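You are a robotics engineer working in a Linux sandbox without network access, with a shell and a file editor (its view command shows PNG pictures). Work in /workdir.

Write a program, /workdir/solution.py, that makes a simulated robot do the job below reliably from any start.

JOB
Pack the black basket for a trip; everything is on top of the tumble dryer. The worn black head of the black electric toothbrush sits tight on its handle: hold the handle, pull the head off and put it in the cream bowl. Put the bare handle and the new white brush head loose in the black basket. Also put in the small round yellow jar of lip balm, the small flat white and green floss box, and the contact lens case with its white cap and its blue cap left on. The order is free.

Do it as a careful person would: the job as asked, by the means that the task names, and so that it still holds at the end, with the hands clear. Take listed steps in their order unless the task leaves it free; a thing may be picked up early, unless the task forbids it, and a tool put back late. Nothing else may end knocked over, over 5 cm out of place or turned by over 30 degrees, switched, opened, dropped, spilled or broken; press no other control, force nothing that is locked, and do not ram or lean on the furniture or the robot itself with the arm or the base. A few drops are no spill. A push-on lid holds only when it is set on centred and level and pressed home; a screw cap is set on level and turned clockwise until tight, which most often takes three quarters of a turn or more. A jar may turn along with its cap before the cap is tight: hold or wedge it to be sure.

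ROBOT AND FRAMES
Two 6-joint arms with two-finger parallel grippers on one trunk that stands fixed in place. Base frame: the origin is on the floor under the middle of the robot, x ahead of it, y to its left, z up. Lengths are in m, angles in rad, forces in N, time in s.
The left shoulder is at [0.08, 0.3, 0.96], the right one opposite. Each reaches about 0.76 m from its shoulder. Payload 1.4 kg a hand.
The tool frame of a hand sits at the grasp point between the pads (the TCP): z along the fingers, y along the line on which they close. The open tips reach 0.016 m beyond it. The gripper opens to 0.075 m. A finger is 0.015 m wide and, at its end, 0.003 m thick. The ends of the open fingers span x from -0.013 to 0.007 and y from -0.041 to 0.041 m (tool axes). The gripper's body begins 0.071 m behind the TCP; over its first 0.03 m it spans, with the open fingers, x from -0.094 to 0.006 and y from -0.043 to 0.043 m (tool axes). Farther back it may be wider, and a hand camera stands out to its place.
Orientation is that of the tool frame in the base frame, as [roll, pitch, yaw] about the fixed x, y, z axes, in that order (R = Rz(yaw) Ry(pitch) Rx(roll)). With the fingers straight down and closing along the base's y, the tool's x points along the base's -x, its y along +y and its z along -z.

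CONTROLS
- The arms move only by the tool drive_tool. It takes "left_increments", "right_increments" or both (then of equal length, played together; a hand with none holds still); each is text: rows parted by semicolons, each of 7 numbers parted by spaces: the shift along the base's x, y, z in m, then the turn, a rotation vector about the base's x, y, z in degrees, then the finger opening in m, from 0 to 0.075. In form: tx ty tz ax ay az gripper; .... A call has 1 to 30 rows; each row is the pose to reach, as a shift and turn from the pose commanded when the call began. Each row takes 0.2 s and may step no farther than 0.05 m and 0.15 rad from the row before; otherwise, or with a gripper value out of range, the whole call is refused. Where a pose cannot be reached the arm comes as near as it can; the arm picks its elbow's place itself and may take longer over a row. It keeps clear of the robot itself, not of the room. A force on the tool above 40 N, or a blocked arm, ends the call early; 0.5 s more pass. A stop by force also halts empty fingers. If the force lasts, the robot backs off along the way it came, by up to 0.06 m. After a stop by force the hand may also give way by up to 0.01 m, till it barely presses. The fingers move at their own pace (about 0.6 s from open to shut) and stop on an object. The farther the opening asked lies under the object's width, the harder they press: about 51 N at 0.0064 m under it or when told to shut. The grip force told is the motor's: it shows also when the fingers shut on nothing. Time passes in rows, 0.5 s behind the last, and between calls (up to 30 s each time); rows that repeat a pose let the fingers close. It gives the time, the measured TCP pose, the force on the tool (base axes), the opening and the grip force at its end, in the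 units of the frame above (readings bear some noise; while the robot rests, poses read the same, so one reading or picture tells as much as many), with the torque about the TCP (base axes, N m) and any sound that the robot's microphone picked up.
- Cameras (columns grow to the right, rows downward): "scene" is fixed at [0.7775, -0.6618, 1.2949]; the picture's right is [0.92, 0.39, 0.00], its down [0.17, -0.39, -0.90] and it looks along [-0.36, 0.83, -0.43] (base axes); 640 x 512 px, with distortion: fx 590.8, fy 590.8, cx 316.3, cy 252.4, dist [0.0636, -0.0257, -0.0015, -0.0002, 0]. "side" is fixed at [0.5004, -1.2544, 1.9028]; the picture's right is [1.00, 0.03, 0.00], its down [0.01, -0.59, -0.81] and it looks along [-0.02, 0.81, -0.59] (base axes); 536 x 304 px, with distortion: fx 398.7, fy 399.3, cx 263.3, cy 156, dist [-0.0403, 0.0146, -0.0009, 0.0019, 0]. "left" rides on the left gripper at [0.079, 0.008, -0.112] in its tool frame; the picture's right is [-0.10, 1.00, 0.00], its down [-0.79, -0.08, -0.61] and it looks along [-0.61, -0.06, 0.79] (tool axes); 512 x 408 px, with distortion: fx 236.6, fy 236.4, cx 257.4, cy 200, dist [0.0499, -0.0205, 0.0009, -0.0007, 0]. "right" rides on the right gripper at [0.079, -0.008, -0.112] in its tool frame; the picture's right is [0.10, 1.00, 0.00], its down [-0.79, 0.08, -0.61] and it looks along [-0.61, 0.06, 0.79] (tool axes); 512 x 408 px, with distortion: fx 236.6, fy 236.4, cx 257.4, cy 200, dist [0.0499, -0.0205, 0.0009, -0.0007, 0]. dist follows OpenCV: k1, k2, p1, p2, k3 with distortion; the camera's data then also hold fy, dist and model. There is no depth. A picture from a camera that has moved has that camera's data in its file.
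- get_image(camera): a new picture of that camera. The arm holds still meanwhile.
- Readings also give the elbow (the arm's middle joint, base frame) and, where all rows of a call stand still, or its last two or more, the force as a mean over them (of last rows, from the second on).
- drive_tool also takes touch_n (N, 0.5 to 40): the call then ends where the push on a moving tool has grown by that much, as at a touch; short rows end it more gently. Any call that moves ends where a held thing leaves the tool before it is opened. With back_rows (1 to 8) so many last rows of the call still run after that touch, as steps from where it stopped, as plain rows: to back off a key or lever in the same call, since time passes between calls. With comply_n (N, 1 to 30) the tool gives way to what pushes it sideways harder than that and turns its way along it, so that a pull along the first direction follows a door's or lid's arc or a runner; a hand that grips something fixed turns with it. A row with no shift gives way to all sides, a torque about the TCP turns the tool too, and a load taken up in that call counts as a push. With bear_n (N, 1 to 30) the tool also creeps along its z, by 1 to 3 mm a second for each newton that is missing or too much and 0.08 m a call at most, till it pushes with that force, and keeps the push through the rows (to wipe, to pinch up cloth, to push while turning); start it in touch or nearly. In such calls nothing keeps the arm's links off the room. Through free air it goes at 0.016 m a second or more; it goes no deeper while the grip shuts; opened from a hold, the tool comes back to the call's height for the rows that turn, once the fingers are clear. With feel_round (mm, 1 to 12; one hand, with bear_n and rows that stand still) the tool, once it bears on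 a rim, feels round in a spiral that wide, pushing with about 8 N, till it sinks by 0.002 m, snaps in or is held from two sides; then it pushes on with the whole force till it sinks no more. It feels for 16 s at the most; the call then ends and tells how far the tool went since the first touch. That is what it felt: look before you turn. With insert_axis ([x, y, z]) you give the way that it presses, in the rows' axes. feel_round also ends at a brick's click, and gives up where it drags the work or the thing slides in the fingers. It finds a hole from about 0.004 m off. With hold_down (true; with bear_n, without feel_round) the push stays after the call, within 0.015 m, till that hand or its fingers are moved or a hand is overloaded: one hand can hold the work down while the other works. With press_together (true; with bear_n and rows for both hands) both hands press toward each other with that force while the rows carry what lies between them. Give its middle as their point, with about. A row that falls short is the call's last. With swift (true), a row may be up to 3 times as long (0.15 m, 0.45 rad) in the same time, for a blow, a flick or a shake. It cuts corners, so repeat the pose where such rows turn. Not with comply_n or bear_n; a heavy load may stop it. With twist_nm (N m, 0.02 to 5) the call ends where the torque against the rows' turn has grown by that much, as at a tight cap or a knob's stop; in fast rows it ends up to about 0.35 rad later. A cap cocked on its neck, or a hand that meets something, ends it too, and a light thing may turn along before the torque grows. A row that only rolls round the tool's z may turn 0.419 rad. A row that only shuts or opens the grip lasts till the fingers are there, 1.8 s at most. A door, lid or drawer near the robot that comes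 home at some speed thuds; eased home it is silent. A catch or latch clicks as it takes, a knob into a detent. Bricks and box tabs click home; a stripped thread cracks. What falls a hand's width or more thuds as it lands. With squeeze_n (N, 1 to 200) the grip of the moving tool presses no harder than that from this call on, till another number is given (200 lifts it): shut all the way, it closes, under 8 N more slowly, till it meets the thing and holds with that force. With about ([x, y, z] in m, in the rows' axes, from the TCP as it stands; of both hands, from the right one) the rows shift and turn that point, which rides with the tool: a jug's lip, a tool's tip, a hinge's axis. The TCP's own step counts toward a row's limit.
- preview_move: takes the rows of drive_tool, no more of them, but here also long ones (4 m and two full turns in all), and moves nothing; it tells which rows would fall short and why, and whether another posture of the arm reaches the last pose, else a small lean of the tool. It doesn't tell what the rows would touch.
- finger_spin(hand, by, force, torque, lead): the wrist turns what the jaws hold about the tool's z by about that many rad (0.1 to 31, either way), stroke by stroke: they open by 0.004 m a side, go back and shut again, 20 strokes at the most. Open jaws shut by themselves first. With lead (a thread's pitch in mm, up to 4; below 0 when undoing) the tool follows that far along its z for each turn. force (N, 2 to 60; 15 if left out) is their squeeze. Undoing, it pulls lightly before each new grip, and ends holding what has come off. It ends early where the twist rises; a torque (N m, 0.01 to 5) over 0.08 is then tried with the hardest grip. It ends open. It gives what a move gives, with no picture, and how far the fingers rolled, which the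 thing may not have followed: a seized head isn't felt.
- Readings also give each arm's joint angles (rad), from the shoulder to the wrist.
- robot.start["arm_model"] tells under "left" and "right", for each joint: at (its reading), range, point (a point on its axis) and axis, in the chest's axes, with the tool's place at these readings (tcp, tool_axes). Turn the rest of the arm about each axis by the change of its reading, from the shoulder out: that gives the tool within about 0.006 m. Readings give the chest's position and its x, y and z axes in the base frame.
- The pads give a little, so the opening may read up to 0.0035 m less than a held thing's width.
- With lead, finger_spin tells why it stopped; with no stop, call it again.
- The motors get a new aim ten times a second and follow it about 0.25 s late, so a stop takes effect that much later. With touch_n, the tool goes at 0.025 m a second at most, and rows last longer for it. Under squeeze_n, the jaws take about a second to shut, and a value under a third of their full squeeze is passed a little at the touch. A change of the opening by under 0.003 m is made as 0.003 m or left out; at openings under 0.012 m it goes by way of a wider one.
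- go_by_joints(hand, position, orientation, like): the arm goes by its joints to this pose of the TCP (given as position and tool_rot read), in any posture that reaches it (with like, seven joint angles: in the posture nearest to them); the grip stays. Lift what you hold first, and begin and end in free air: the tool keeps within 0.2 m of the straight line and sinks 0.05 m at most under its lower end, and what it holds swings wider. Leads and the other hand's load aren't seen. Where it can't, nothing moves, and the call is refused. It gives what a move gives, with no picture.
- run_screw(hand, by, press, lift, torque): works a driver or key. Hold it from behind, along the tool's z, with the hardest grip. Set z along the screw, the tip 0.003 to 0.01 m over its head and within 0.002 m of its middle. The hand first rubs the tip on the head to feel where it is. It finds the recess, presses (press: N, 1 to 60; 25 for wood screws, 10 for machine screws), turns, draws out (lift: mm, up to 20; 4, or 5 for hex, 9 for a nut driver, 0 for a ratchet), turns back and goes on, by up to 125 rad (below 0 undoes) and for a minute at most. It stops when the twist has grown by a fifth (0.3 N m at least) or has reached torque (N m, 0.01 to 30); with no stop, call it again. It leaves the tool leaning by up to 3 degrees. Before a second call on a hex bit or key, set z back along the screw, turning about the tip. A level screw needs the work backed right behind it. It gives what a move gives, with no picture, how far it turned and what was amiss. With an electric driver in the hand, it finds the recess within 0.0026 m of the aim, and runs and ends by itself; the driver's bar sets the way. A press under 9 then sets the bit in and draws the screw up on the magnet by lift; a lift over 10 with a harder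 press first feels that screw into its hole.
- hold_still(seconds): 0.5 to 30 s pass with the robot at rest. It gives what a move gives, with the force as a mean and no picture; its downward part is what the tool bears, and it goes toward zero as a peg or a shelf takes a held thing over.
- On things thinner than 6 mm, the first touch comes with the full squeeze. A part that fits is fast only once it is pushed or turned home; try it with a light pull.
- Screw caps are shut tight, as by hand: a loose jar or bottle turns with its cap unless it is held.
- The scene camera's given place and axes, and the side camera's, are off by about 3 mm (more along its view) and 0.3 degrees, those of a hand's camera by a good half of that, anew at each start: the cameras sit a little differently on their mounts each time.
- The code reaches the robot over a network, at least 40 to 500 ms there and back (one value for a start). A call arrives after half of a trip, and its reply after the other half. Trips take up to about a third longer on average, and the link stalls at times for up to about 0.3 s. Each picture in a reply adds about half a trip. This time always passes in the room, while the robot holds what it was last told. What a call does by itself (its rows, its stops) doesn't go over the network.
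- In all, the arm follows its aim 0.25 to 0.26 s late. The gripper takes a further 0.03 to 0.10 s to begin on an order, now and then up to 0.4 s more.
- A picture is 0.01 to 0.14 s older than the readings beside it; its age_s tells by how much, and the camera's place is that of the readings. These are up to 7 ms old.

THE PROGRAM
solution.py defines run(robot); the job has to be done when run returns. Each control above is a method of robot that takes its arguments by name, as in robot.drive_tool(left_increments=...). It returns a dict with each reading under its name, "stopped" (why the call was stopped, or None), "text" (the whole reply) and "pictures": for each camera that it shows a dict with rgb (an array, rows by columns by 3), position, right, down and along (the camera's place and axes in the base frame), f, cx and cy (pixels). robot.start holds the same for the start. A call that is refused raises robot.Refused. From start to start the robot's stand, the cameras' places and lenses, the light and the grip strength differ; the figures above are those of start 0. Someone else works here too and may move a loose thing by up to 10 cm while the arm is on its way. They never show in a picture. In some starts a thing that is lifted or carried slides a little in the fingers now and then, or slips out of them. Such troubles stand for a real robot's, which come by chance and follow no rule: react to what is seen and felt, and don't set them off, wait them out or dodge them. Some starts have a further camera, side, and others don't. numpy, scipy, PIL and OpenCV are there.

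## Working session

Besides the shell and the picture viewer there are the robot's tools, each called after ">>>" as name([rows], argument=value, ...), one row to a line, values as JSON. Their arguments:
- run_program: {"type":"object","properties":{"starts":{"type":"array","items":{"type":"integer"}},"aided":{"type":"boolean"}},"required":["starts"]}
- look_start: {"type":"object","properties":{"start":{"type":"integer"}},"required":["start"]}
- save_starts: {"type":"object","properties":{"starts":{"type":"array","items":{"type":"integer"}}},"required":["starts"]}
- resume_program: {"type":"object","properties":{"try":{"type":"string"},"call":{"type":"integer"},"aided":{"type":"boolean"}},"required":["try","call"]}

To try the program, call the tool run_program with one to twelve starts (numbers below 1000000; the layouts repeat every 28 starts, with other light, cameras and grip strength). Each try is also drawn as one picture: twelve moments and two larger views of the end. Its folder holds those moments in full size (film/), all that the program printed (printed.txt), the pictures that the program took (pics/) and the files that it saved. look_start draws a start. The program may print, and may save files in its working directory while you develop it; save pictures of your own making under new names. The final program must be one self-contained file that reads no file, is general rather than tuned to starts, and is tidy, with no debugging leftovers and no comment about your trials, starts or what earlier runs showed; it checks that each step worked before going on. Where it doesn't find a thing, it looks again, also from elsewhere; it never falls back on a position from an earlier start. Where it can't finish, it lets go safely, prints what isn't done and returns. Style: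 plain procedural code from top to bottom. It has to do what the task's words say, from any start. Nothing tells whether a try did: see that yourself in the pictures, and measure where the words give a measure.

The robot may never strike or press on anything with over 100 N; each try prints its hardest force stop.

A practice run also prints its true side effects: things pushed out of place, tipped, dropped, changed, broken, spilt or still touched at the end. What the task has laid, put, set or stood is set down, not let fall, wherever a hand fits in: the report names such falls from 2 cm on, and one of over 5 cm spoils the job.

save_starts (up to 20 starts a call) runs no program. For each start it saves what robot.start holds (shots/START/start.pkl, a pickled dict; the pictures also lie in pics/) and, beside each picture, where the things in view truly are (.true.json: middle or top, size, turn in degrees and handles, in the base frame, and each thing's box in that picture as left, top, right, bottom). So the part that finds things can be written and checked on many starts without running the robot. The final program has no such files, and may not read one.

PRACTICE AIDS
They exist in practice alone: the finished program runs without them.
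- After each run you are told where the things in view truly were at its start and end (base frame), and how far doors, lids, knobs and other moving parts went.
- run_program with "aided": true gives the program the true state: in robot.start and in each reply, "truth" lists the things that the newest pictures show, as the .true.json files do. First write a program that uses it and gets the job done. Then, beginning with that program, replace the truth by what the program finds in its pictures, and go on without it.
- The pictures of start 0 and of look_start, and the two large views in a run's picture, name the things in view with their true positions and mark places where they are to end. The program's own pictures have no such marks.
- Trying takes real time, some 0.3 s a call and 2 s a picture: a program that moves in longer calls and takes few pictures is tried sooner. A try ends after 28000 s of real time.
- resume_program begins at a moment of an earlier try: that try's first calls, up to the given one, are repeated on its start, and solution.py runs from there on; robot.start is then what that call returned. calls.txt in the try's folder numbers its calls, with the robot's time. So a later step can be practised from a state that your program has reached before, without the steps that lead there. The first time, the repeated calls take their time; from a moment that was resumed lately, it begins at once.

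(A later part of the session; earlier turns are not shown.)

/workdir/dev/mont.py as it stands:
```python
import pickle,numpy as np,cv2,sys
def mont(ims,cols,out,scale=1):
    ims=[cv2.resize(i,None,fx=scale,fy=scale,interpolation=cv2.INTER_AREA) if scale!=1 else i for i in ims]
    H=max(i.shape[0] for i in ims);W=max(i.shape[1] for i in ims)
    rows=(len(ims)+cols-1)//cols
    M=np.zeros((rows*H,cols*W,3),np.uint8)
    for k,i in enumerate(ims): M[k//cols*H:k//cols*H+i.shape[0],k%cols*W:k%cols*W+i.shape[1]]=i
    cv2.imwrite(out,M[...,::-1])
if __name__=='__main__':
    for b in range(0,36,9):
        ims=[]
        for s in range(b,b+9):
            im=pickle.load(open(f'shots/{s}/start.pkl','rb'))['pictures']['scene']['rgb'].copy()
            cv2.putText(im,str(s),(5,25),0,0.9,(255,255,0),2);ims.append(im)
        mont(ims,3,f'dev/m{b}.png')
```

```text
truly, parts that move: tumble dryer water tank slides from 0 (shut) to 200 (open) mm: 0 at the start, 0 to 0 on the way, 0 at the end; tumble dryer start button slides from 0 (shut) to 2 (open) mm: -0 at the start, -0 to -0 on the way, -0 at the end; tumble dryer program dial turns from 0 (shut) to 315 (open) degrees: 0 at the start, 0 to 0 on the way, 0 at the end; washing machine start button slides from 0 (shut) to 2 (open) mm: -0 at the start, -0 to -0 on the way, -0 at the end; tumble dryer power button slides from 0 (shut) to 2 (open) mm: -0 at the start, -0 to -0 on the way, -0 at the end; toothbrush power button slides from 0 (shut) to 3 (open) mm: -0 at the start, -0 to -0 on the way, -0 at the end

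start 123: the program ran to its end; ended at 425 s after 210 calls; force stops 0; side effects: none; picture: runs/052_start123/film.png
truly, at the start (base frame, m): electric toothbrush middle [0.506, 0.17, 0.866], turned -90.0 degrees; lip balm jar middle [0.54, -0.08, 0.863], turned -90.0 degrees; sealed floss box middle [0.47, 0.27, 0.858], turned -90.0 degrees; contact lens case middle [0.45, -0.09, 0.856], turned 0.0 degrees; new brush head middle [0.519, -0.181, 0.856], turned 0.0 degrees; tumble dryer water tank middle [0.378, 0.258, 0.768], slid to 0.0 (shut 0.0, open 0.2); worn brush head middle [0.389, 0.17, 0.865], turned -90.0 degrees; tumble dryer start button middle [0.304, -0.185, 0.76], slid to -0.0 (shut 0.0, open 0.002); lather bowl middle [0.6, 0.27, 0.873], turned -90.0 degrees; white lens case cap middle [0.434, -0.09, 0.86], turned 0.0 degrees; blue lens case cap middle [0.466, -0.09, 0.86], turned 0.0 degrees; tumble dryer program dial middle [0.296, 0.075, 0.776], turned to 0.0 degrees (shut 0.0, open 315.0); black brush basket middle [0.48, 0.03, 0.895], turned 0.0 degrees; blue hand towel middle [0.581, 0.535, 0.858], its own corners [[0.428, 0.434, 0.855], [0.728, 0.434, 0.854], [0.729, 0.442, 0.863], [0.431, 0.443, 0.864]], 58% lying open; tooth mug middle [0.7, -0.15, 0.898], turned -90.0 degrees; washing machine program dial middle [0.316, 0.705, 0.776], turned to 0.0 degrees (shut 0.0, open 315.0)
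truly, at the end (base frame, m): electric toothbrush middle [0.486, 0.035, 0.895], turned 78.0 degrees; black brush basket top [0.48, 0.032, 0.853], turned 0.0 degrees; lip balm jar middle [0.53, 0.038, 0.867], turned -73.0 degrees; sealed floss box middle [0.446, 0.026, 0.862], turned 180.0 degrees; new brush head middle [0.457, 0.042, 0.876], turned 90.0 degrees; tumble dryer water tank middle [0.378, 0.258, 0.768], slid to 0.0 (shut 0.0, open 0.2); tumble dryer start button middle [0.304, -0.185, 0.76], slid to -0.0 (shut 0.0, open 0.002); worn brush head middle [0.594, 0.274, 0.881], turned -33.0 degrees; lather bowl middle [0.6, 0.27, 0.873], turned -90.0 degrees; blue hand towel middle [0.581, 0.535, 0.858], its own corners [[0.428, 0.434, 0.855], [0.728, 0.434, 0.854], [0.729, 0.442, 0.863], [0.431, 0.443, 0.864]], 58% lying open; tumble dryer program dial middle [0.296, 0.075, 0.776], turned to 0.0 degrees (shut 0.0, open 315.0); tumble dryer power button middle [0.304, -0.08, 0.76], slid to -0.0 (shut 0.0, open 0.002); blue lens case cap middle [0.493, 0.052, 0.864], turned 89.0 degrees; black brush basket middle [0.48, 0.032, 0.895], turned 0.0 degrees; washing machine program dial middle [0.316, 0.705, 0.776], turned to 0.0 degrees (shut 0.0, open 315.0)
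truly, parts that move: tumble dryer water tank slides from 0 (shut) to 200 (open) mm: 0 at the start, 0 to 0 on the way, 0 at the end; tumble dryer start button slides from 0 (shut) to 2 (open) mm: -0 at the start, -0 to -0 on the way, -0 at the end; tumble dryer program dial turns from 0 (shut) to 315 (open) degrees: 0 at the start, 0 to 0 on the way, 0 at the end; washing machine program dial turns from 0 (shut) to 315 (open) degrees: 0 at the start, 0 to 0 on the way, 0 at the end; tumble dryer power button slides from 0 (shut) to 2 (open) mm: -0 at the start, -0 to -0 on the way, -0 at the end; tumble dryer door turns from 0 (shut) to 130 (open) degrees: 0 at the start, 0 to 0 on the way, 0 at the end; toothbrush power button slides from 0 (shut) to 3 (open) mm: -0 at the start, -0 to -0 on the way, -0 at the end

start 124: the program ran to its end; ended at 347 s after 202 calls; force stops 0; side effects: none; picture: runs/052_start124/film.png
truly, at the start (base frame, m): electric toothbrush middle [0.556, 0.12, 0.866], turned -90.0 degrees; black brush basket top [0.53, -0.02, 0.853], turned 0.0 degrees; lip balm jar middle [0.59, -0.13, 0.863], turned -90.0 degrees; sealed floss box middle [0.52, 0.22, 0.858], turned -90.0 degrees; contact lens case middle [0.5, -0.14, 0.856], turned 0.0 degrees; new brush head middle [0.569, -0.231, 0.856], turned 0.0 degrees; tumble dryer start button middle [0.354, -0.235, 0.76], slid to -0.0 (shut 0.0, open 0.002); tumble dryer water tank middle [0.428, 0.208, 0.768], slid to 0.0 (shut 0.0, open 0.2); washing machine start button middle [0.374, 0.395, 0.76], slid to -0.0 (shut 0.0, open 0.002); worn brush head middle [0.439, 0.12, 0.865], turned -90.0 degrees; white lens case cap middle [0.484, -0.14, 0.86],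 turned 0.0 degrees; blue lens case cap middle [0.516, -0.14, 0.86], turned 0.0 degrees; tumble dryer power button middle [0.354, -0.13, 0.76], slid to -0.0 (shut 0.0, open 0.002); washing machine power button middle [0.374, 0.5, 0.76], slid to -0.0 (shut 0.0, open 0.002); lather bowl middle [0.65, 0.22, 0.873], turned -90.0 degrees; tumble dryer program dial middle [0.346, 0.025, 0.776], turned to 0.0 degrees (shut 0.0, open 315.0)
truly, at the end (base frame, m): electric toothbrush middle [0.537, -0.029, 0.889], turned 67.0 degrees; black brush basket top [0.53, -0.019, 0.853], turned 0.0 degrees; lip balm jar middle [0.583, -0.004, 0.867], turned -69.0 degrees; sealed floss box middle [0.509, -0.028, 0.862], turned -177.0 degrees; new brush head middle [0.499, -0.003, 0.89], turned 104.0 degrees; tumble dryer start button middle [0.354, -0.235, 0.76], slid to -0.0 (shut 0.0, open 0.002); tumble dryer water tank middle [0.428, 0.208, 0.768], slid to 0.0 (shut 0.0, open 0.2); tumble dryer power button middle [0.354, -0.13, 0.76], slid to -0.0 (shut 0.0, open 0.002); blue hand towel middle [0.631, 0.485, 0.858], its own corners [[0.478, 0.384, 0.855], [0.778, 0.384, 0.854], [0.779, 0.392, 0.863], [0.481, 0.393, 0.864]], 58% lying open; white lens case cap middle [0.492, -0.04, 0.88], turned 90.0 degrees; lather bowl middle [0.65, 0.22, 0.873], turned -90.0 degrees; washing machine program dial middle [0.366, 0.655, 0.776], turned to 0.0 degrees (shut 0.0, open 315.0); worn brush head middle [0.666, 0.213, 0.882], turned 152.0 degrees; blue lens case cap middle [0.492, -0.008, 0.88], turned 90.0 degrees; black brush basket middle [0.53, -0.019, 0.895], turned 0.0 degrees; tumble dryer program dial middle [0.346, 0.025, 0.776], turned to 0.0 degrees (shut 0.0, open 315.0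)
truly, parts that move: tumble dryer start button slides from 0 (shut) to 2 (open) mm: -0 at the start, -0 to -0 on the way, -0 at the end; tumble dryer water tank slides from 0 (shut) to 200 (open) mm: 0 at the start, 0 to 0 on the way, 0 at the end; washing machine start button slides from 0 (shut) to 2 (open) mm: -0 at the start, -0 to -0 on the way, -0 at the end; tumble dryer power button slides from 0 (shut) to 2 (open) mm: -0 at the start, -0 to -0 on the way, -0 at the end; washing machine power button slides from 0 (shut) to 2 (open) mm: -0 at the start, -0 to -0 on the way, -0 at the end; tumble dryer program dial turns from 0 (shut) to 315 (open) degrees: 0 at the start, 0 to 0 on the way, 0 at the end; washing machine program dial turns from 0 (shut) to 315 (open) degrees: 0 at the start, 0 to 0 on the way, 0 at the end; tumble dryer door turns from 0 (shut) to 130 (open) degrees: 0 at the start, 0 to 0 on the way, 0 at the end

start 125: the program ran to its end; ended at 326 s after 199 calls; force stops 0; side effects: none; picture: runs/052_start125/film.png
truly, at the start (base frame, m): electric toothbrush middle [0.506, 0.22, 0.866], turned -90.0 degrees; black brush basket top [0.48, 0.08, 0.853], turned 0.0 degrees; lip balm jar middle [0.54, -0.03, 0.863], turned -90.0 degrees; sealed floss box middle [0.47, 0.32, 0.858], turned -90.0 degrees; contact lens case middle [0.45, -0.04, 0.856], turned 0.0 degrees; new brush head middle [0.519, -0.131, 0.856], turned 0.0 degrees; worn brush head middle [0.389, 0.22, 0.865], turned -90.0 degrees; tumble dryer water tank middle [0.378, 0.308, 0.768], slid to 0.0 (shut 0.0, open 0.2); lather bowl middle [0.6, 0.32, 0.873], turned -90.0 degrees; tumble dryer program dial middle [0.296, 0.125, 0.776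], turned to 0.0 degrees (shut 0.0, open 315.0); black brush basket middle [0.48, 0.08, 0.895], turned 0.0 degrees; washing machine start button middle [0.324, 0.495, 0.76], slid to -0.0 (shut 0.0, open 0.002); white lens case cap middle [0.434, -0.04, 0.86], turned 0.0 degrees; blue lens case cap middle [0.466, -0.04, 0.86], turned 0.0 degrees; blue hand towel middle [0.581, 0.585, 0.858], its own corners [[0.428, 0.484, 0.855], [0.728, 0.484, 0.854], [0.729, 0.492, 0.863], [0.431, 0.493, 0.864]], 58% lying open; tooth mug middle [0.7, -0.1, 0.898], turned -90.0 degrees
truly, at the end (base frame, m): electric toothbrush middle [0.488, 0.077, 0.884], turned -102.0 degrees; black brush basket top [0.48, 0.079, 0.853], turned 0.0 degrees; lip balm jar middle [0.531, 0.1, 0.867], turned -77.0 degrees; sealed floss box middle [0.443, 0.072, 0.862], turned -177.0 degrees; new brush head middle [0.455, 0.112, 0.87], turned -89.0 degrees; tumble dryer water tank middle [0.378, 0.308, 0.768], slid to 0.0 (shut 0.0, open 0.2); lather bowl middle [0.6, 0.32, 0.873], turned -90.0 degrees; worn brush head middle [0.609, 0.315, 0.882], turned 99.0 degrees; tumble dryer start button middle [0.304, -0.135, 0.76], slid to -0.0 (shut 0.0, open 0.002); tumble dryer program dial middle [0.296, 0.125, 0.776], turned to 0.0 degrees (shut 0.0, open 315.0); black brush basket middle [0.48, 0.079, 0.895], turned 0.0 degrees; blue lens case cap middle [0.497, 0.097, 0.864], turned 90.0 degrees; white lens case cap middle [0.497, 0.065, 0.864], turned 90.0 degrees; blue hand towel middle [0.581, 0.585, 0.858], its own corners [[0.428, 0.484, 0.855], [0.728, 0.484, 0.854], [0.729, 0.492, 0.863], [0.431, 0.493, 0.864]], 58% lying open
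truly, parts that move: tumble dryer water tank slides from 0 (shut) to 200 (open) mm: 0 at the start, 0 to 0 on the way, 0 at the end; tumble dryer program dial turns from 0 (shut) to 315 (open) degrees: 0 at the start, 0 to 0 on the way, 0 at the end; washing machine start button slides from 0 (shut) to 2 (open) mm: -0 at the start, -0 to -0 on the way, -0 at the end; tumble dryer power button slides from 0 (shut) to 2 (open) mm: -0 at the start, -0 to -0 on the way, -0 at the end; tumble dryer door turns from 0 (shut) to 130 (open) degrees: 0 at the start, 0 to 0 on the way, 0 at the end; washing machine program dial turns from 0 (shut) to 315 (open) degrees: 0 at the start, 0 to 0 on the way, 0 at the end; toothbrush power button slides from 0 (shut) to 3 (open) mm: -0 at the start, -0 to -0 on the way, -0 at the end; tumble dryer start button slides from 0 (shut) to 2 (open) mm: -0 at the start, -0 to -0 on the way, -0 at the end

start 126: the program ran to its end; ended at 331 s after 198 calls; force stops 0; side effects: none; picture: runs/052_start126/film.png
truly, at the start (base frame, m): electric toothbrush middle [0.506, 0.17, 0.866], turned -90.0 degrees; lip balm jar middle [0.54, -0.08, 0.863], turned -90.0 degrees; sealed floss box middle [0.47, 0.27, 0.858], turned -90.0 degrees; contact lens case middle [0.45, -0.09, 0.856], turned 0.0 degrees; new brush head middle [0.519, -0.181, 0.856], turned 0.0 degrees; tumble dryer water tank middle [0.378, 0.258, 0.768], slid to 0.0 (shut 0.0, open 0.2); worn brush head middle [0.389, 0.17, 0.865], turned -90.0 degrees; lather bowl middle [0.6, 0.27, 0.873], turned -90.0 degrees; washing machine start button middle [0.324, 0.445, 0.76], slid to -0.0 (shut 0.0, open 0.002); white lens case cap middle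 [0.434, -0.09, 0.86], turned 0.0 degrees; blue lens case cap middle [0.466, -0.09, 0.86], turned 0.0 degrees; tumble dryer program dial middle [0.296, 0.075, 0.776], turned to 0.0 degrees (shut 0.0, open 315.0); black brush basket middle [0.48, 0.03, 0.895], turned 0.0 degrees; blue hand towel middle [0.581, 0.535, 0.858], its own corners [[0.428, 0.434, 0.855], [0.728, 0.434, 0.854], [0.729, 0.442, 0.863], [0.431, 0.443, 0.864]], 58% lying open; tooth mug middle [0.7, -0.15, 0.898], turned -90.0 degrees
truly, at the end (base frame, m): electric toothbrush middle [0.49, 0.017, 0.884], turned 86.0 degrees; black brush basket top [0.48, 0.03, 0.853], turned 0.0 degrees; lip balm jar middle [0.522, 0.051, 0.867], turned -81.0 degrees; sealed floss box middle [0.442, 0.026, 0.862], turned 179.0 degrees; new brush head middle [0.457, 0.062, 0.87], turned -114.0 degrees; tumble dryer water tank middle [0.378, 0.258, 0.768], slid to 0.0 (shut 0.0, open 0.2); lather bowl middle [0.587, 0.288, 0.873], turned -91.0 degrees; worn brush head middle [0.596, 0.264, 0.886], turned 87.0 degrees; tumble dryer start button middle [0.304, -0.185, 0.76], slid to -0.0 (shut 0.0, open 0.002); blue hand towel middle [0.581, 0.535, 0.858], its own corners [[0.428, 0.434, 0.855], [0.728, 0.434, 0.854], [0.729, 0.442, 0.863], [0.431, 0.443, 0.864]], 58% lying open; tumble dryer program dial middle [0.296, 0.075, 0.776], turned to 0.0 degrees (shut 0.0, open 315.0); tumble dryer power button middle [0.304, -0.08, 0.76], slid to -0.0 (shut 0.0, open 0.002); blue lens case cap middle [0.488, 0.045, 0.864], turned 88.0 degrees; black brush basket middle [0.48, 0.03, 0.895], turned 0.0 degrees; white lens case cap middle [0.487, 0.013, 0.864], turned 88.0 degrees; tooth mug middle [0.7, -0.15, 0.898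], turned -90.0 degrees
truly, parts that move: tumble dryer water tank slides from 0 (shut) to 200 (open) mm: 0 at the start, 0 to 0 on the way, 0 at the end; washing machine start button slides from 0 (shut) to 2 (open) mm: -0 at the start, -0 to -0 on the way, -0 at the end; tumble dryer program dial turns from 0 (shut) to 315 (open) degrees: 0 at the start, 0 to 0 on the way, 0 at the end; washing machine program dial turns from 0 (shut) to 315 (open) degrees: 0 at the start, 0 to 0 on the way, 0 at the end; tumble dryer door turns from 0 (shut) to 130 (open) degrees: 0 at the start, 0 to 0 on the way, 0 at the end; toothbrush power button slides from 0 (shut) to 3 (open) mm: -0 at the start, -0 to -0 on the way, -0 at the end; tumble dryer start button slides from 0 (shut) to 2 (open) mm: -0 at the start, -0 to -0 on the way, -0 at the end; tumble dryer power button slides from 0 (shut) to 2 (open) mm: -0 at the start, -0 to -0 on the way, -0 at the end

start 127: the program ran to its end; ended at 394 s after 225 calls; force stops 0; side effects: none; picture: runs/052_start127/film.png
truly, at the start (base frame, m): electric toothbrush middle [0.556, 0.12, 0.866], turned -90.0 degrees; black brush basket top [0.53, -0.02, 0.853], turned 0.0 degrees; lip balm jar middle [0.59, -0.13, 0.863], turned -90.0 degrees; sealed floss box middle [0.52, 0.22, 0.858], turned -90.0 degrees; contact lens case middle [0.5, -0.14, 0.856], turned 0.0 degrees; new brush head middle [0.569, -0.231, 0.856], turned 0.0 degrees; tumble dryer start button middle [0.354, -0.235, 0.76], slid to -0.0 (shut 0.0, open 0.002); tumble dryer water tank middle [0.428, 0.208, 0.768], slid to 0.0 (shut 0.0, open 0.2); washing machine start button middle [0.374, 0.395, 0.76], slid to -0.0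 (shut 0.0, open 0.002); white lens case cap middle [0.484, -0.14, 0.86], turned 0.0 degrees; worn brush head middle [0.439, 0.12, 0.865], turned -90.0 degrees; blue lens case cap middle [0.516, -0.14, 0.86], turned 0.0 degrees; tumble dryer power button middle [0.354, -0.13, 0.76], slid to -0.0 (shut 0.0, open 0.002); washing machine power button middle [0.374, 0.5, 0.76], slid to -0.0 (shut 0.0, open 0.002); lather bowl middle [0.65, 0.22, 0.873], turned -90.0 degrees; tumble dryer program dial middle [0.346, 0.025, 0.776], turned to 0.0 degrees (shut 0.0, open 315.0)
truly, at the end (base frame, m): electric toothbrush middle [0.539, -0.035, 0.889], turned 27.0 degrees; black brush basket top [0.529, -0.019, 0.853], turned 0.0 degrees; lip balm jar middle [0.58, -0.003, 0.867], turned -75.0 degrees; sealed floss box middle [0.509, -0.024, 0.862], turned -178.0 degrees; new brush head middle [0.527, 0.006, 0.877], turned 170.0 degrees; tumble dryer start button middle [0.354, -0.235, 0.76], slid to -0.0 (shut 0.0, open 0.002); tumble dryer water tank middle [0.428, 0.208, 0.768], slid to 0.0 (shut 0.0, open 0.2); tumble dryer power button middle [0.354, -0.13, 0.76], slid to -0.0 (shut 0.0, open 0.002); blue hand towel middle [0.631, 0.485, 0.858], its own corners [[0.478, 0.384, 0.855], [0.778, 0.384, 0.854], [0.779, 0.392, 0.863], [0.481, 0.393, 0.864]], 58% lying open; worn brush head middle [0.646, 0.221, 0.888], turned -7.0 degrees; lather bowl middle [0.65, 0.22, 0.873], turned -89.0 degrees; white lens case cap middle [0.496, -0.036, 0.883], turned 90.0 degrees; blue lens case cap middle [0.495, -0.004, 0.883], turned 90.0 degrees; tumble dryer program dial middle [0.346, 0.025, 0.776], turned to 0.0 degrees (shut 0.0, open 315.0); black brush basket middle [0.529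, -0.019, 0.895], turned 0.0 degrees
truly, parts that move: tumble dryer start button slides from 0 (shut) to 2 (open) mm: -0 at the start, -0 to -0 on the way, -0 at the end; tumble dryer water tank slides from 0 (shut) to 200 (open) mm: 0 at the start, 0 to 0 on the way, 0 at the end; washing machine start button slides from 0 (shut) to 2 (open) mm: -0 at the start, -0 to -0 on the way, -0 at the end; tumble dryer power button slides from 0 (shut) to 2 (open) mm: -0 at the start, -0 to -0 on the way, -0 at the end; washing machine power button slides from 0 (shut) to 2 (open) mm: -0 at the start, -0 to -0 on the way, -0 at the end; tumble dryer program dial turns from 0 (shut) to 315 (open) degrees: 0 at the start, 0 to 0 on the way, 0 at the end; washing machine program dial turns from 0 (shut) to 315 (open) degrees: 0 at the start, 0 to 0 on the way, 0 at the end; tumble dryer door turns from 0 (shut) to 130 (open) degrees: 0 at the start, 0 to 0 on the way, 0 at the end
```

```bash
cd /workdir/dev && cat fin.py fin2.py; python fin.py 052_start126 052_start127 052_start118 052_start123
```

```text
import sys,glob,cv2,numpy as np
from mont import mont
ims=[]
for run in sys.argv[1:]:
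    fs=sorted(glob.glob(f'/workdir/runs/{run}/pics/*.png'))
    for f in (fs[-7],fs[-5],fs[-2]):
        im=cv2.imread(f)[...,::-1];im=(255*(im/255.)**0.5).astype(np.uint8).copy()
        cv2.putText(im,run+' '+f.split('/')[-1][:-4],(4,16),0,.5,(255,255,0),1);ims.append(im)
mont(ims,3,'/workdir/dev/v.png')
import sys,glob,cv2,numpy as np
from mont import mont
ims=[]
run=sys.argv[1]
fs=sorted(glob.glob(f'/workdir/runs/{run}/pics/*.png'))
for i in sys.argv[2:]:
    f=fs[int(i)]
    im=cv2.imread(f)[...,::-1];im=(255*(im/255.)**0.5).astype(np.uint8).copy()
    cv2.putText(im,run+' '+f.split('/')[-1][:-4],(4,16),0,.5,(255,255,0),1);ims.append(im)
mont(ims,3,'/workdir/dev/v.png')
```

View /workdir/dev/v.png

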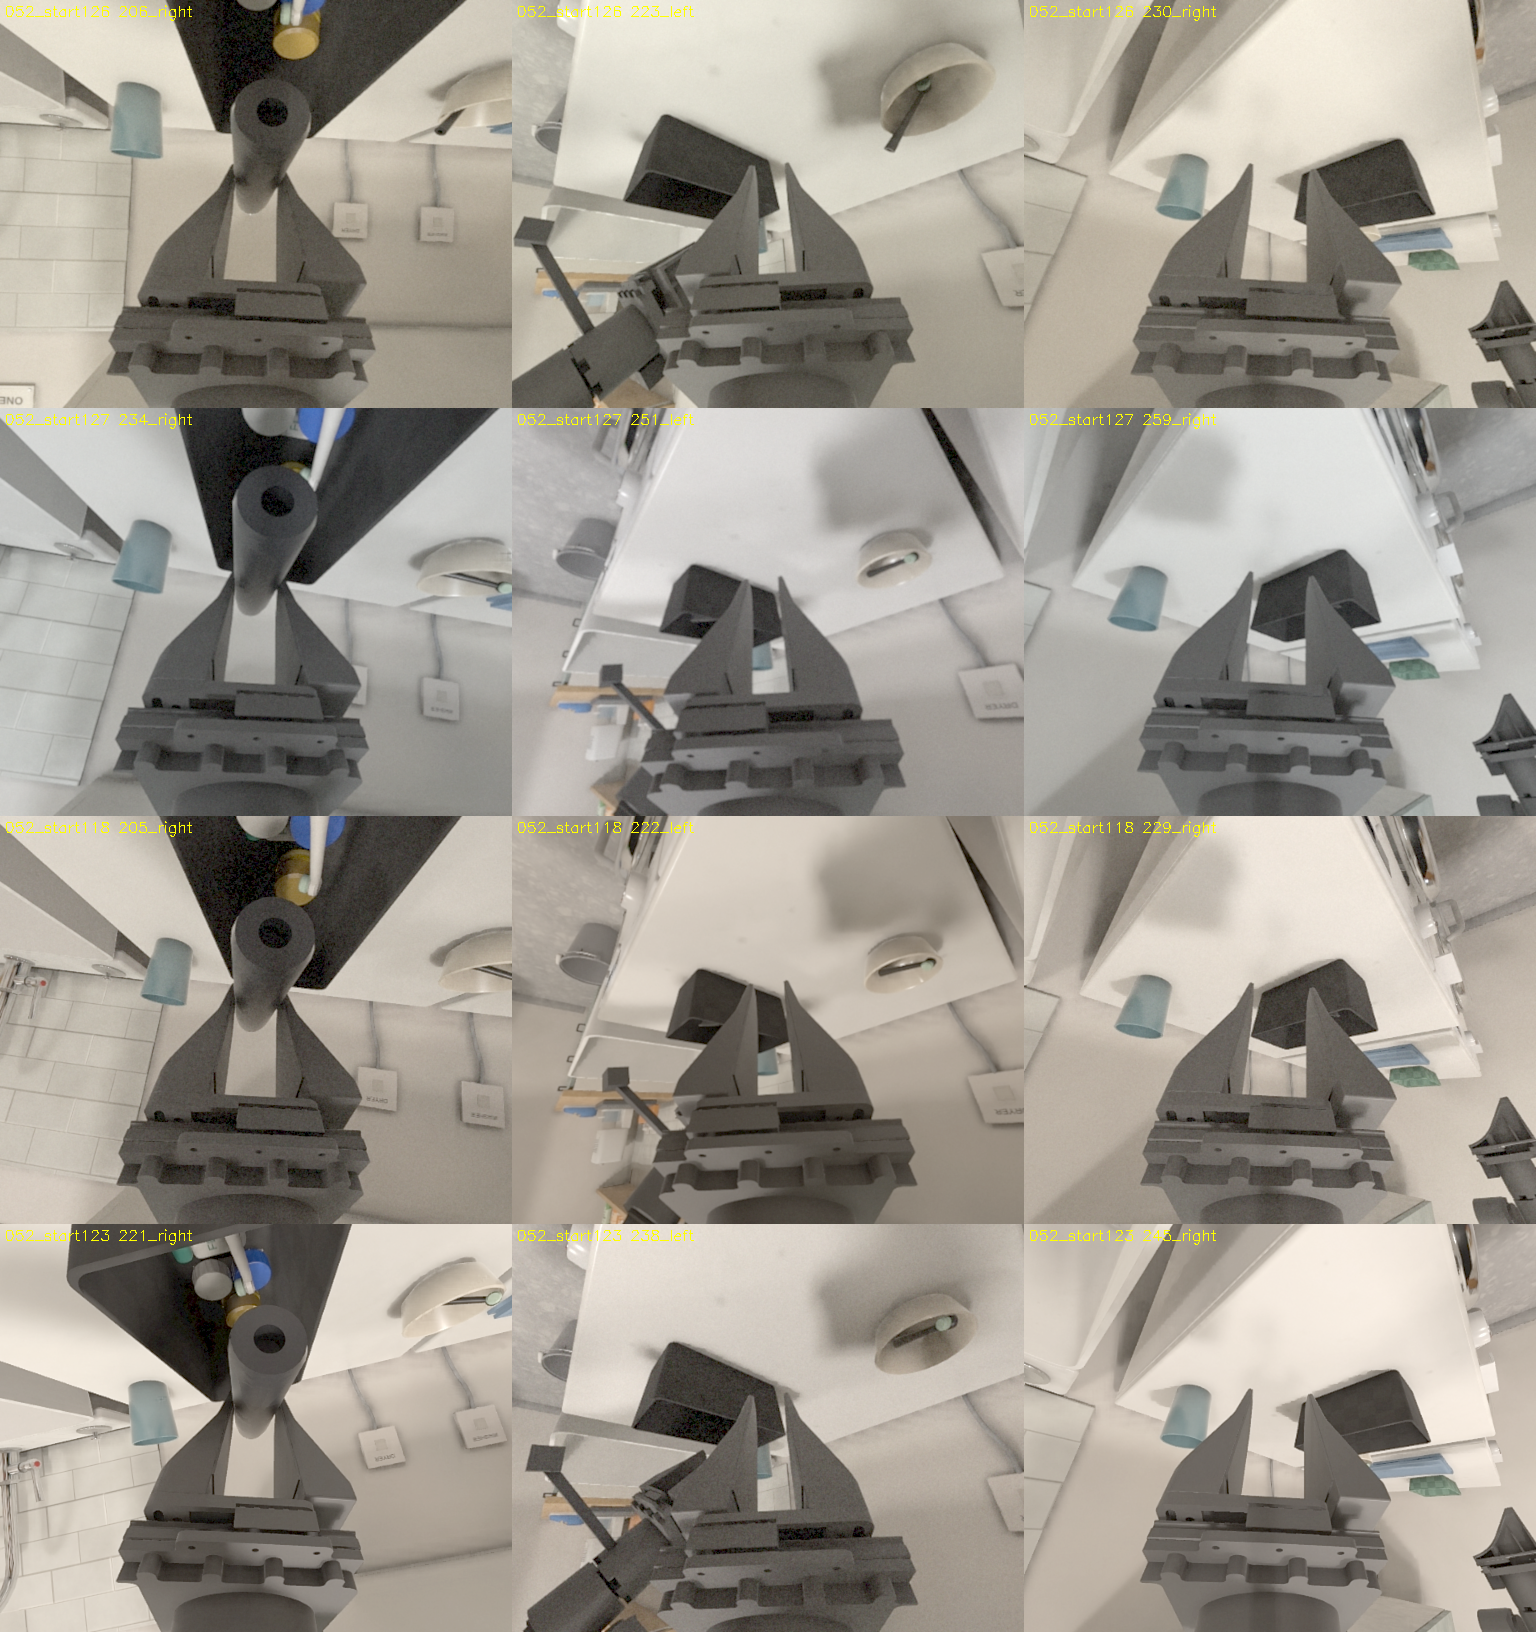

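```bash
cd /workdir && ls runs/052_start126/pics | tail -14; tail -62 runs/052_start126/calls.txt | head -36 | tr '\n' ';'; cd dev; python fin2.py 052_start126 -10 -9 -8
```

```text
206_right.json
206_right.png
221_left.json
221_left.png
223_left.json
223_left.png
225_left.json
225_left.png
228_right.json
228_right.png
230_right.json
230_right.png
233_right.json
233_right.png
137 235.4 s drive_tool;138 236.5 s drive_tool;139 238.1 s drive_tool;140 239.8 s drive_tool;141 241.4 s drive_tool;142 243.1 s drive_tool;143 244.7 s drive_tool;144 246.4 s drive_tool;145 248.0 s drive_tool;146 252.7 s drive_tool;147 252.8 s get_image;148 255.3 s drive_tool;149 256.5 s drive_tool;150 257.5 s drive_tool;151 258.6 s drive_tool;152 259.7 s drive_tool;153 260.6 s drive_tool;154 262.6 s drive_tool;155 263.5 s drive_tool;156 264.7 s drive_tool;157 265.8 s drive_tool;158 269.4 s drive_tool;159 275.0 s drive_tool;160 276.2 s drive_tool;161 277.2 s drive_tool;162 278.4 s drive_tool;163 279.4 s drive_tool;164 280.7 s drive_tool;165 281.7 s drive_tool;166 282.9 s drive_tool;167 284.0 s drive_tool;168 284.8 s drive_tool;169 286.1 s drive_tool;170 286.2 s get_image;171 293.1 s drive_tool;172 293.3 s get_image;
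```

View /workdir/dev/v.png

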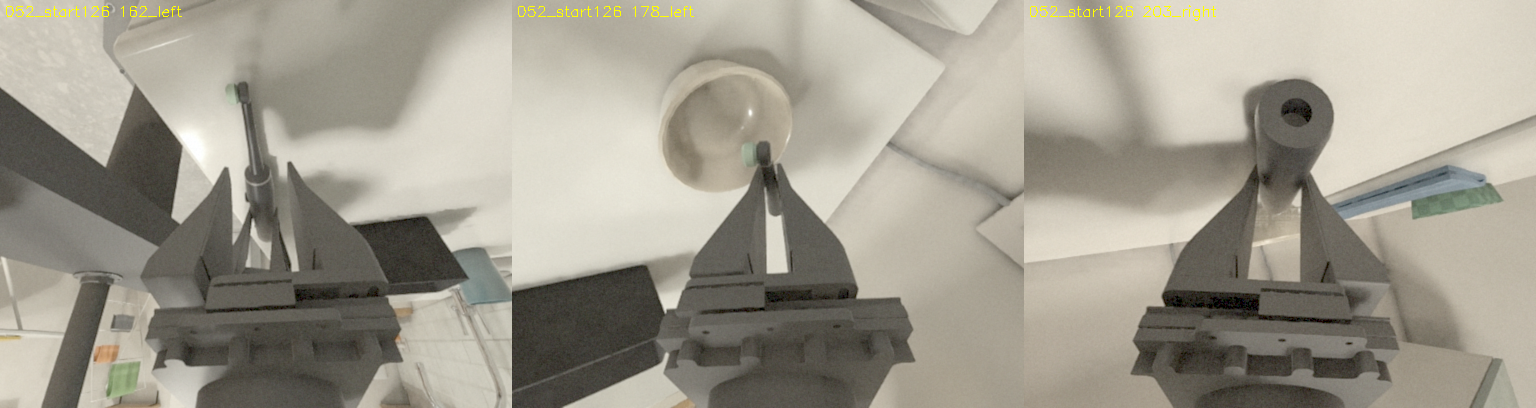

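View /workdir/runs/052_start126/film.png

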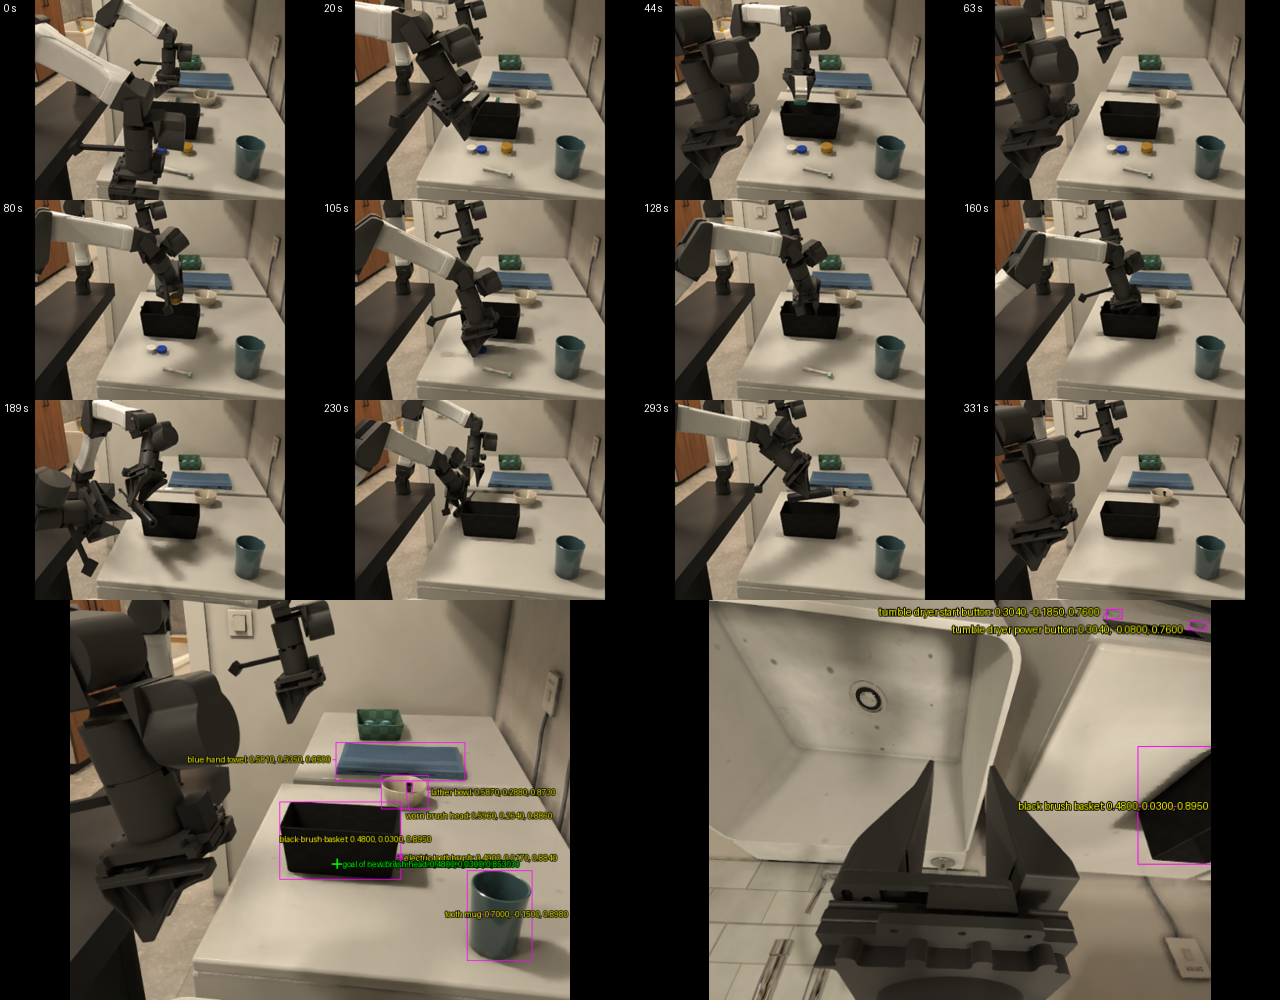

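>>> run_program(starts=[128,129,130,131,132,133,134,135,136,137,138,139])

```text
start 128: the program ran to its end; ended at 315 s after 202 calls; force stops 0; side effects: none; picture: runs/053_start128/film.png
truly, at the start (base frame, m): electric toothbrush middle [0.506, 0.22, 0.866], turned -90.0 degrees; black brush basket top [0.48, 0.08, 0.853], turned 0.0 degrees; lip balm jar middle [0.54, -0.03, 0.863], turned -90.0 degrees; sealed floss box middle [0.47, 0.32, 0.858], turned -90.0 degrees; contact lens case middle [0.45, -0.04, 0.856], turned 0.0 degrees; new brush head middle [0.519, -0.131, 0.856], turned 0.0 degrees; worn brush head middle [0.389, 0.22, 0.865], turned -90.0 degrees; tumble dryer water tank middle [0.378, 0.308, 0.768], slid to 0.0 (shut 0.0, open 0.2); lather bowl middle [0.6, 0.32, 0.873], turned -90.0 degrees; tumble dryer program dial middle [0.296, 0.125, 0.776], turned to 0.0 degrees (shut 0.0, open 315.0); black brush basket middle [0.48, 0.08, 0.895], turned 0.0 degrees; washing machine start button middle [0.324, 0.495, 0.76], slid to -0.0 (shut 0.0, open 0.002); white lens case cap middle [0.434, -0.04, 0.86], turned 0.0 degrees; blue lens case cap middle [0.466, -0.04, 0.86], turned 0.0 degrees; blue hand towel middle [0.581, 0.585, 0.858], its own corners [[0.428, 0.484, 0.855], [0.728, 0.484, 0.854], [0.729, 0.492, 0.863], [0.431, 0.493, 0.864]], 58% lying open; tooth mug middle [0.7, -0.1, 0.898], turned -90.0 degrees
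truly, at the end (base frame, m): electric toothbrush middle [0.473, 0.084, 0.893], turned 73.0 degrees; black brush basket top [0.479, 0.079, 0.853], turned 1.0 degrees; lip balm jar middle [0.521, 0.088, 0.867], turned -86.0 degrees; sealed floss box middle [0.444, 0.068, 0.862], turned -177.0 degrees; new brush head middle [0.437, 0.084, 0.876], turned -66.0 degrees; tumble dryer water tank middle [0.378, 0.308, 0.768], slid to 0.0 (shut 0.0, open 0.2); worn brush head middle [0.596, 0.315, 0.882], turned 94.0 degrees; lather bowl middle [0.6, 0.32, 0.873], turned -90.0 degrees; tumble dryer program dial middle [0.296, 0.125, 0.776], turned to 0.0 degrees (shut 0.0, open 315.0); blue lens case cap middle [0.489, 0.1, 0.864], turned 89.0 degrees; tumble dryer start button middle [0.304, -0.135, 0.76], slid to -0.0 (shut 0.0, open 0.002); black brush basket middle [0.479, 0.079, 0.895], turned 1.0 degrees; white lens case cap middle [0.488, 0.068, 0.864], turned 89.0 degrees; blue hand towel middle [0.581, 0.585, 0.858], its own corners [[0.428, 0.484, 0.855], [0.728, 0.484, 0.854], [0.729, 0.492, 0.863], [0.431, 0.493, 0.864]], 58% lying open
truly, parts that move: tumble dryer water tank slides from 0 (shut) to 200 (open) mm: 0 at the start, 0 to 0 on the way, 0 at the end; tumble dryer program dial turns from 0 (shut) to 315 (open) degrees: 0 at the start, 0 to 0 on the way, 0 at the end; washing machine start button slides from 0 (shut) to 2 (open) mm: -0 at the start, -0 to -0 on the way, -0 at the end; tumble dryer power button slides from 0 (shut) to 2 (open) mm: -0 at the start, -0 to -0 on the way, -0 at the end; toothbrush power button slides from 0 (shut) to 3 (open) mm: -0 at the start, -0 to -0 on the way, -0 at the end; tumble dryer start button slides from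 0 (shut) to 2 (open) mm: -0 at the start, -0 to -0 on the way, -0 at the end

start 129: the program ran to its end; ended at 261 s after 155 calls; force stops 0; side effects: none; picture: runs/053_start129/film.png
truly, at the start (base frame, m): electric toothbrush middle [0.506, 0.17, 0.866], turned -90.0 degrees; black brush basket top [0.48, 0.03, 0.853], turned 0.0 degrees; lip balm jar middle [0.54, -0.08, 0.863], turned -90.0 degrees; sealed floss box middle [0.47, 0.27, 0.858], turned -90.0 degrees; contact lens case middle [0.45, -0.09, 0.856], turned 0.0 degrees; new brush head middle [0.519, -0.181, 0.856], turned 0.0 degrees; tumble dryer water tank middle [0.378, 0.258, 0.768], slid to 0.0 (shut 0.0, open 0.2); worn brush head middle [0.389, 0.17, 0.865], turned -90.0 degrees; lather bowl middle [0.6, 0.27, 0.873], turned -90.0 degrees; washing machine start button middle [0.324, 0.445, 0.76], slid to -0.0 (shut 0.0, open 0.002); white lens case cap middle [0.434, -0.09, 0.86], turned 0.0 degrees; blue lens case cap middle [0.466, -0.09, 0.86], turned 0.0 degrees; tumble dryer program dial middle [0.296, 0.075, 0.776], turned to 0.0 degrees (shut 0.0, open 315.0); black brush basket middle [0.48, 0.03, 0.895], turned 0.0 degrees; blue hand towel middle [0.581, 0.535, 0.858], its own corners [[0.428, 0.434, 0.855], [0.728, 0.434, 0.854], [0.729, 0.442, 0.863], [0.431, 0.443, 0.864]], 58% lying open; tooth mug middle [0.7, -0.15, 0.898], turned -90.0 degrees
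truly, at the end (base frame, m): electric toothbrush middle [0.36, 0.123, 0.864], turned -112.0 degrees; black brush basket top [0.48, 0.03, 0.853], turned 0.0 degrees; lip balm jar middle [0.516, 0.042, 0.867], turned -82.0 degrees; sealed floss box middle [0.447, 0.023, 0.862], turned -179.0 degrees; new brush head middle [0.448, 0.058, 0.871], turned -63.0 degrees; worn brush head middle [0.253, 0.168, 0.862], turned -112.0 degrees; tumble dryer water tank middle [0.378, 0.258, 0.768], slid to 0.0 (shut 0.0, open 0.2); tumble dryer start button middle [0.304, -0.185, 0.76], slid to -0.0 (shut 0.0, open 0.002); lather bowl middle [0.6, 0.27, 0.873], turned -90.0 degrees; blue hand towel middle [0.581, 0.535, 0.858], its own corners [[0.428, 0.434, 0.855], [0.728, 0.434, 0.854], [0.729, 0.442, 0.863], [0.431, 0.443, 0.864]], 58% lying open; tumble dryer program dial middle [0.296, 0.075, 0.776], turned to 0.0 degrees (shut 0.0, open 315.0); blue lens case cap middle [0.483, 0.045, 0.868], turned 100.0 degrees; tumble dryer power button middle [0.304, -0.08, 0.76], slid to -0.0 (shut 0.0, open 0.002); black brush basket middle [0.48, 0.03, 0.895], turned 0.0 degrees; white lens case cap middle [0.488, 0.013, 0.868], turned 100.0 degrees; washing machine program dial middle [0.316, 0.705, 0.776], turned to 0.0 degrees (shut 0.0, open 315.0)
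truly, parts that move: tumble dryer water tank slides from 0 (shut) to 200 (open) mm: 0 at the start, 0 to 0 on the way, 0 at the end; washing machine start button slides from 0 (shut) to 2 (open) mm: -0 at the start, -0 to -0 on the way, -0 at the end; tumble dryer program dial turns from 0 (shut) to 315 (open) degrees: 0 at the start, 0 to 0 on the way, 0 at the end; tumble dryer power button slides from 0 (shut) to 2 (open) mm: -0 at the start, -0 to -0 on the way, -0 at the end; washing machine program dial turns from 0 (shut) to 315 (open) degrees: 0 at the start, 0 to 0 on the way, 0 at the end; toothbrush power button slides from 0 (shut) to 3 (open) mm: -0 at the start, -0 to -0 on the way, -0 at the end; tumble dryer start button slides from 0 (shut) to 2 (open) mm: -0 at the start, -0 to -0 on the way, -0 at the end; washing machine power button slides from 0 (shut) to 2 (open) mm: -0 at the start, -0 to -0 on the way, -0 at the end
Not done: the worn head is not known to be in the bowl.
Not done: the handle is not known to be in the basket.

start 130: the program ran to its end; ended at 356 s after 199 calls; force stops 0; side effects: none; picture: runs/053_start130/film.png
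truly, at the start (base frame, m): electric toothbrush middle [0.556, 0.12, 0.866], turned -90.0 degrees; black brush basket top [0.53, -0.02, 0.853], turned 0.0 degrees; lip balm jar middle [0.59, -0.13, 0.863], turned -90.0 degrees; sealed floss box middle [0.52, 0.22, 0.858], turned -90.0 degrees; contact lens case middle [0.5, -0.14, 0.856], turned 0.0 degrees; new brush head middle [0.569, -0.231, 0.856], turned 0.0 degrees; tumble dryer start button middle [0.354, -0.235, 0.76], slid to -0.0 (shut 0.0, open 0.002); tumble dryer water tank middle [0.428, 0.208, 0.768], slid to 0.0 (shut 0.0, open 0.2); washing machine start button middle [0.374, 0.395, 0.76], slid to -0.0 (shut 0.0, open 0.002); white lens case cap middle [0.484, -0.14, 0.86], turned 0.0 degrees; worn brush head middle [0.439, 0.12, 0.865], turned -90.0 degrees; blue lens case cap middle [0.516, -0.14, 0.86], turned 0.0 degrees; tumble dryer power button middle [0.354, -0.13, 0.76], slid to -0.0 (shut 0.0, open 0.002); washing machine power button middle [0.374, 0.5, 0.76], slid to -0.0 (shut 0.0, open 0.002); lather bowl middle [0.65, 0.22, 0.873], turned -90.0 degrees; blue hand towel middle [0.631, 0.485, 0.858], its own corners [[0.478, 0.384, 0.855], [0.778, 0.384, 0.854], [0.779, 0.392, 0.863], [0.481, 0.393, 0.864]], 58% lying open
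truly, at the end (base frame, m): electric toothbrush middle [0.523, -0.008, 0.889], turned 112.0 degrees; black brush basket top [0.53, -0.021, 0.853], turned 0.0 degrees; lip balm jar middle [0.575, -0.01, 0.867], turned -66.0 degrees; sealed floss box middle [0.501, -0.017, 0.862], turned -178.0 degrees; new brush head middle [0.483, 0.001, 0.875], turned 106.0 degrees; tumble dryer start button middle [0.354, -0.235, 0.76], slid to -0.0 (shut 0.0, open 0.002); tumble dryer power button middle [0.354, -0.13, 0.76], slid to -0.0 (shut 0.0, open 0.002); blue hand towel middle [0.631, 0.485, 0.858], its own corners [[0.478, 0.384, 0.855], [0.778, 0.384, 0.854], [0.779, 0.392, 0.863], [0.481, 0.393, 0.864]], 58% lying open; lather bowl middle [0.65, 0.22, 0.873], turned -90.0 degrees; worn brush head middle [0.664, 0.217, 0.882], turned 173.0 degrees; black brush basket middle [0.53, -0.021, 0.895], turned 0.0 degrees; blue lens case cap middle [0.538, -0.004, 0.864], turned 91.0 degrees
truly, parts that move: tumble dryer start button slides from 0 (shut) to 2 (open) mm: -0 at the start, -0 to -0 on the way, -0 at the end; tumble dryer water tank slides from 0 (shut) to 200 (open) mm: 0 at the start, 0 to 0 on the way, 0 at the end; washing machine start button slides from 0 (shut) to 2 (open) mm: -0 at the start, -0 to -0 on the way, -0 at the end; tumble dryer power button slides from 0 (shut) to 2 (open) mm: -0 at the start, -0 to -0 on the way, -0 at the end; washing machine power button slides from 0 (shut) to 2 (open) mm: -0 at the start, -0 to -0 on the way, -0 at the end; tumble dryer program dial turns from 0 (shut) to 315 (open) degrees: 0 at the start, 0 to 0 on the way, 0 at the end; toothbrush power button slides from 0 (shut) to 3 (open) mm: -0 at the start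, -0 to -0 on the way, -0 at the end

start 131: the program ran to its end; ended at 365 s after 199 calls; force stops 0; side effects: none; picture: runs/053_start131/film.png
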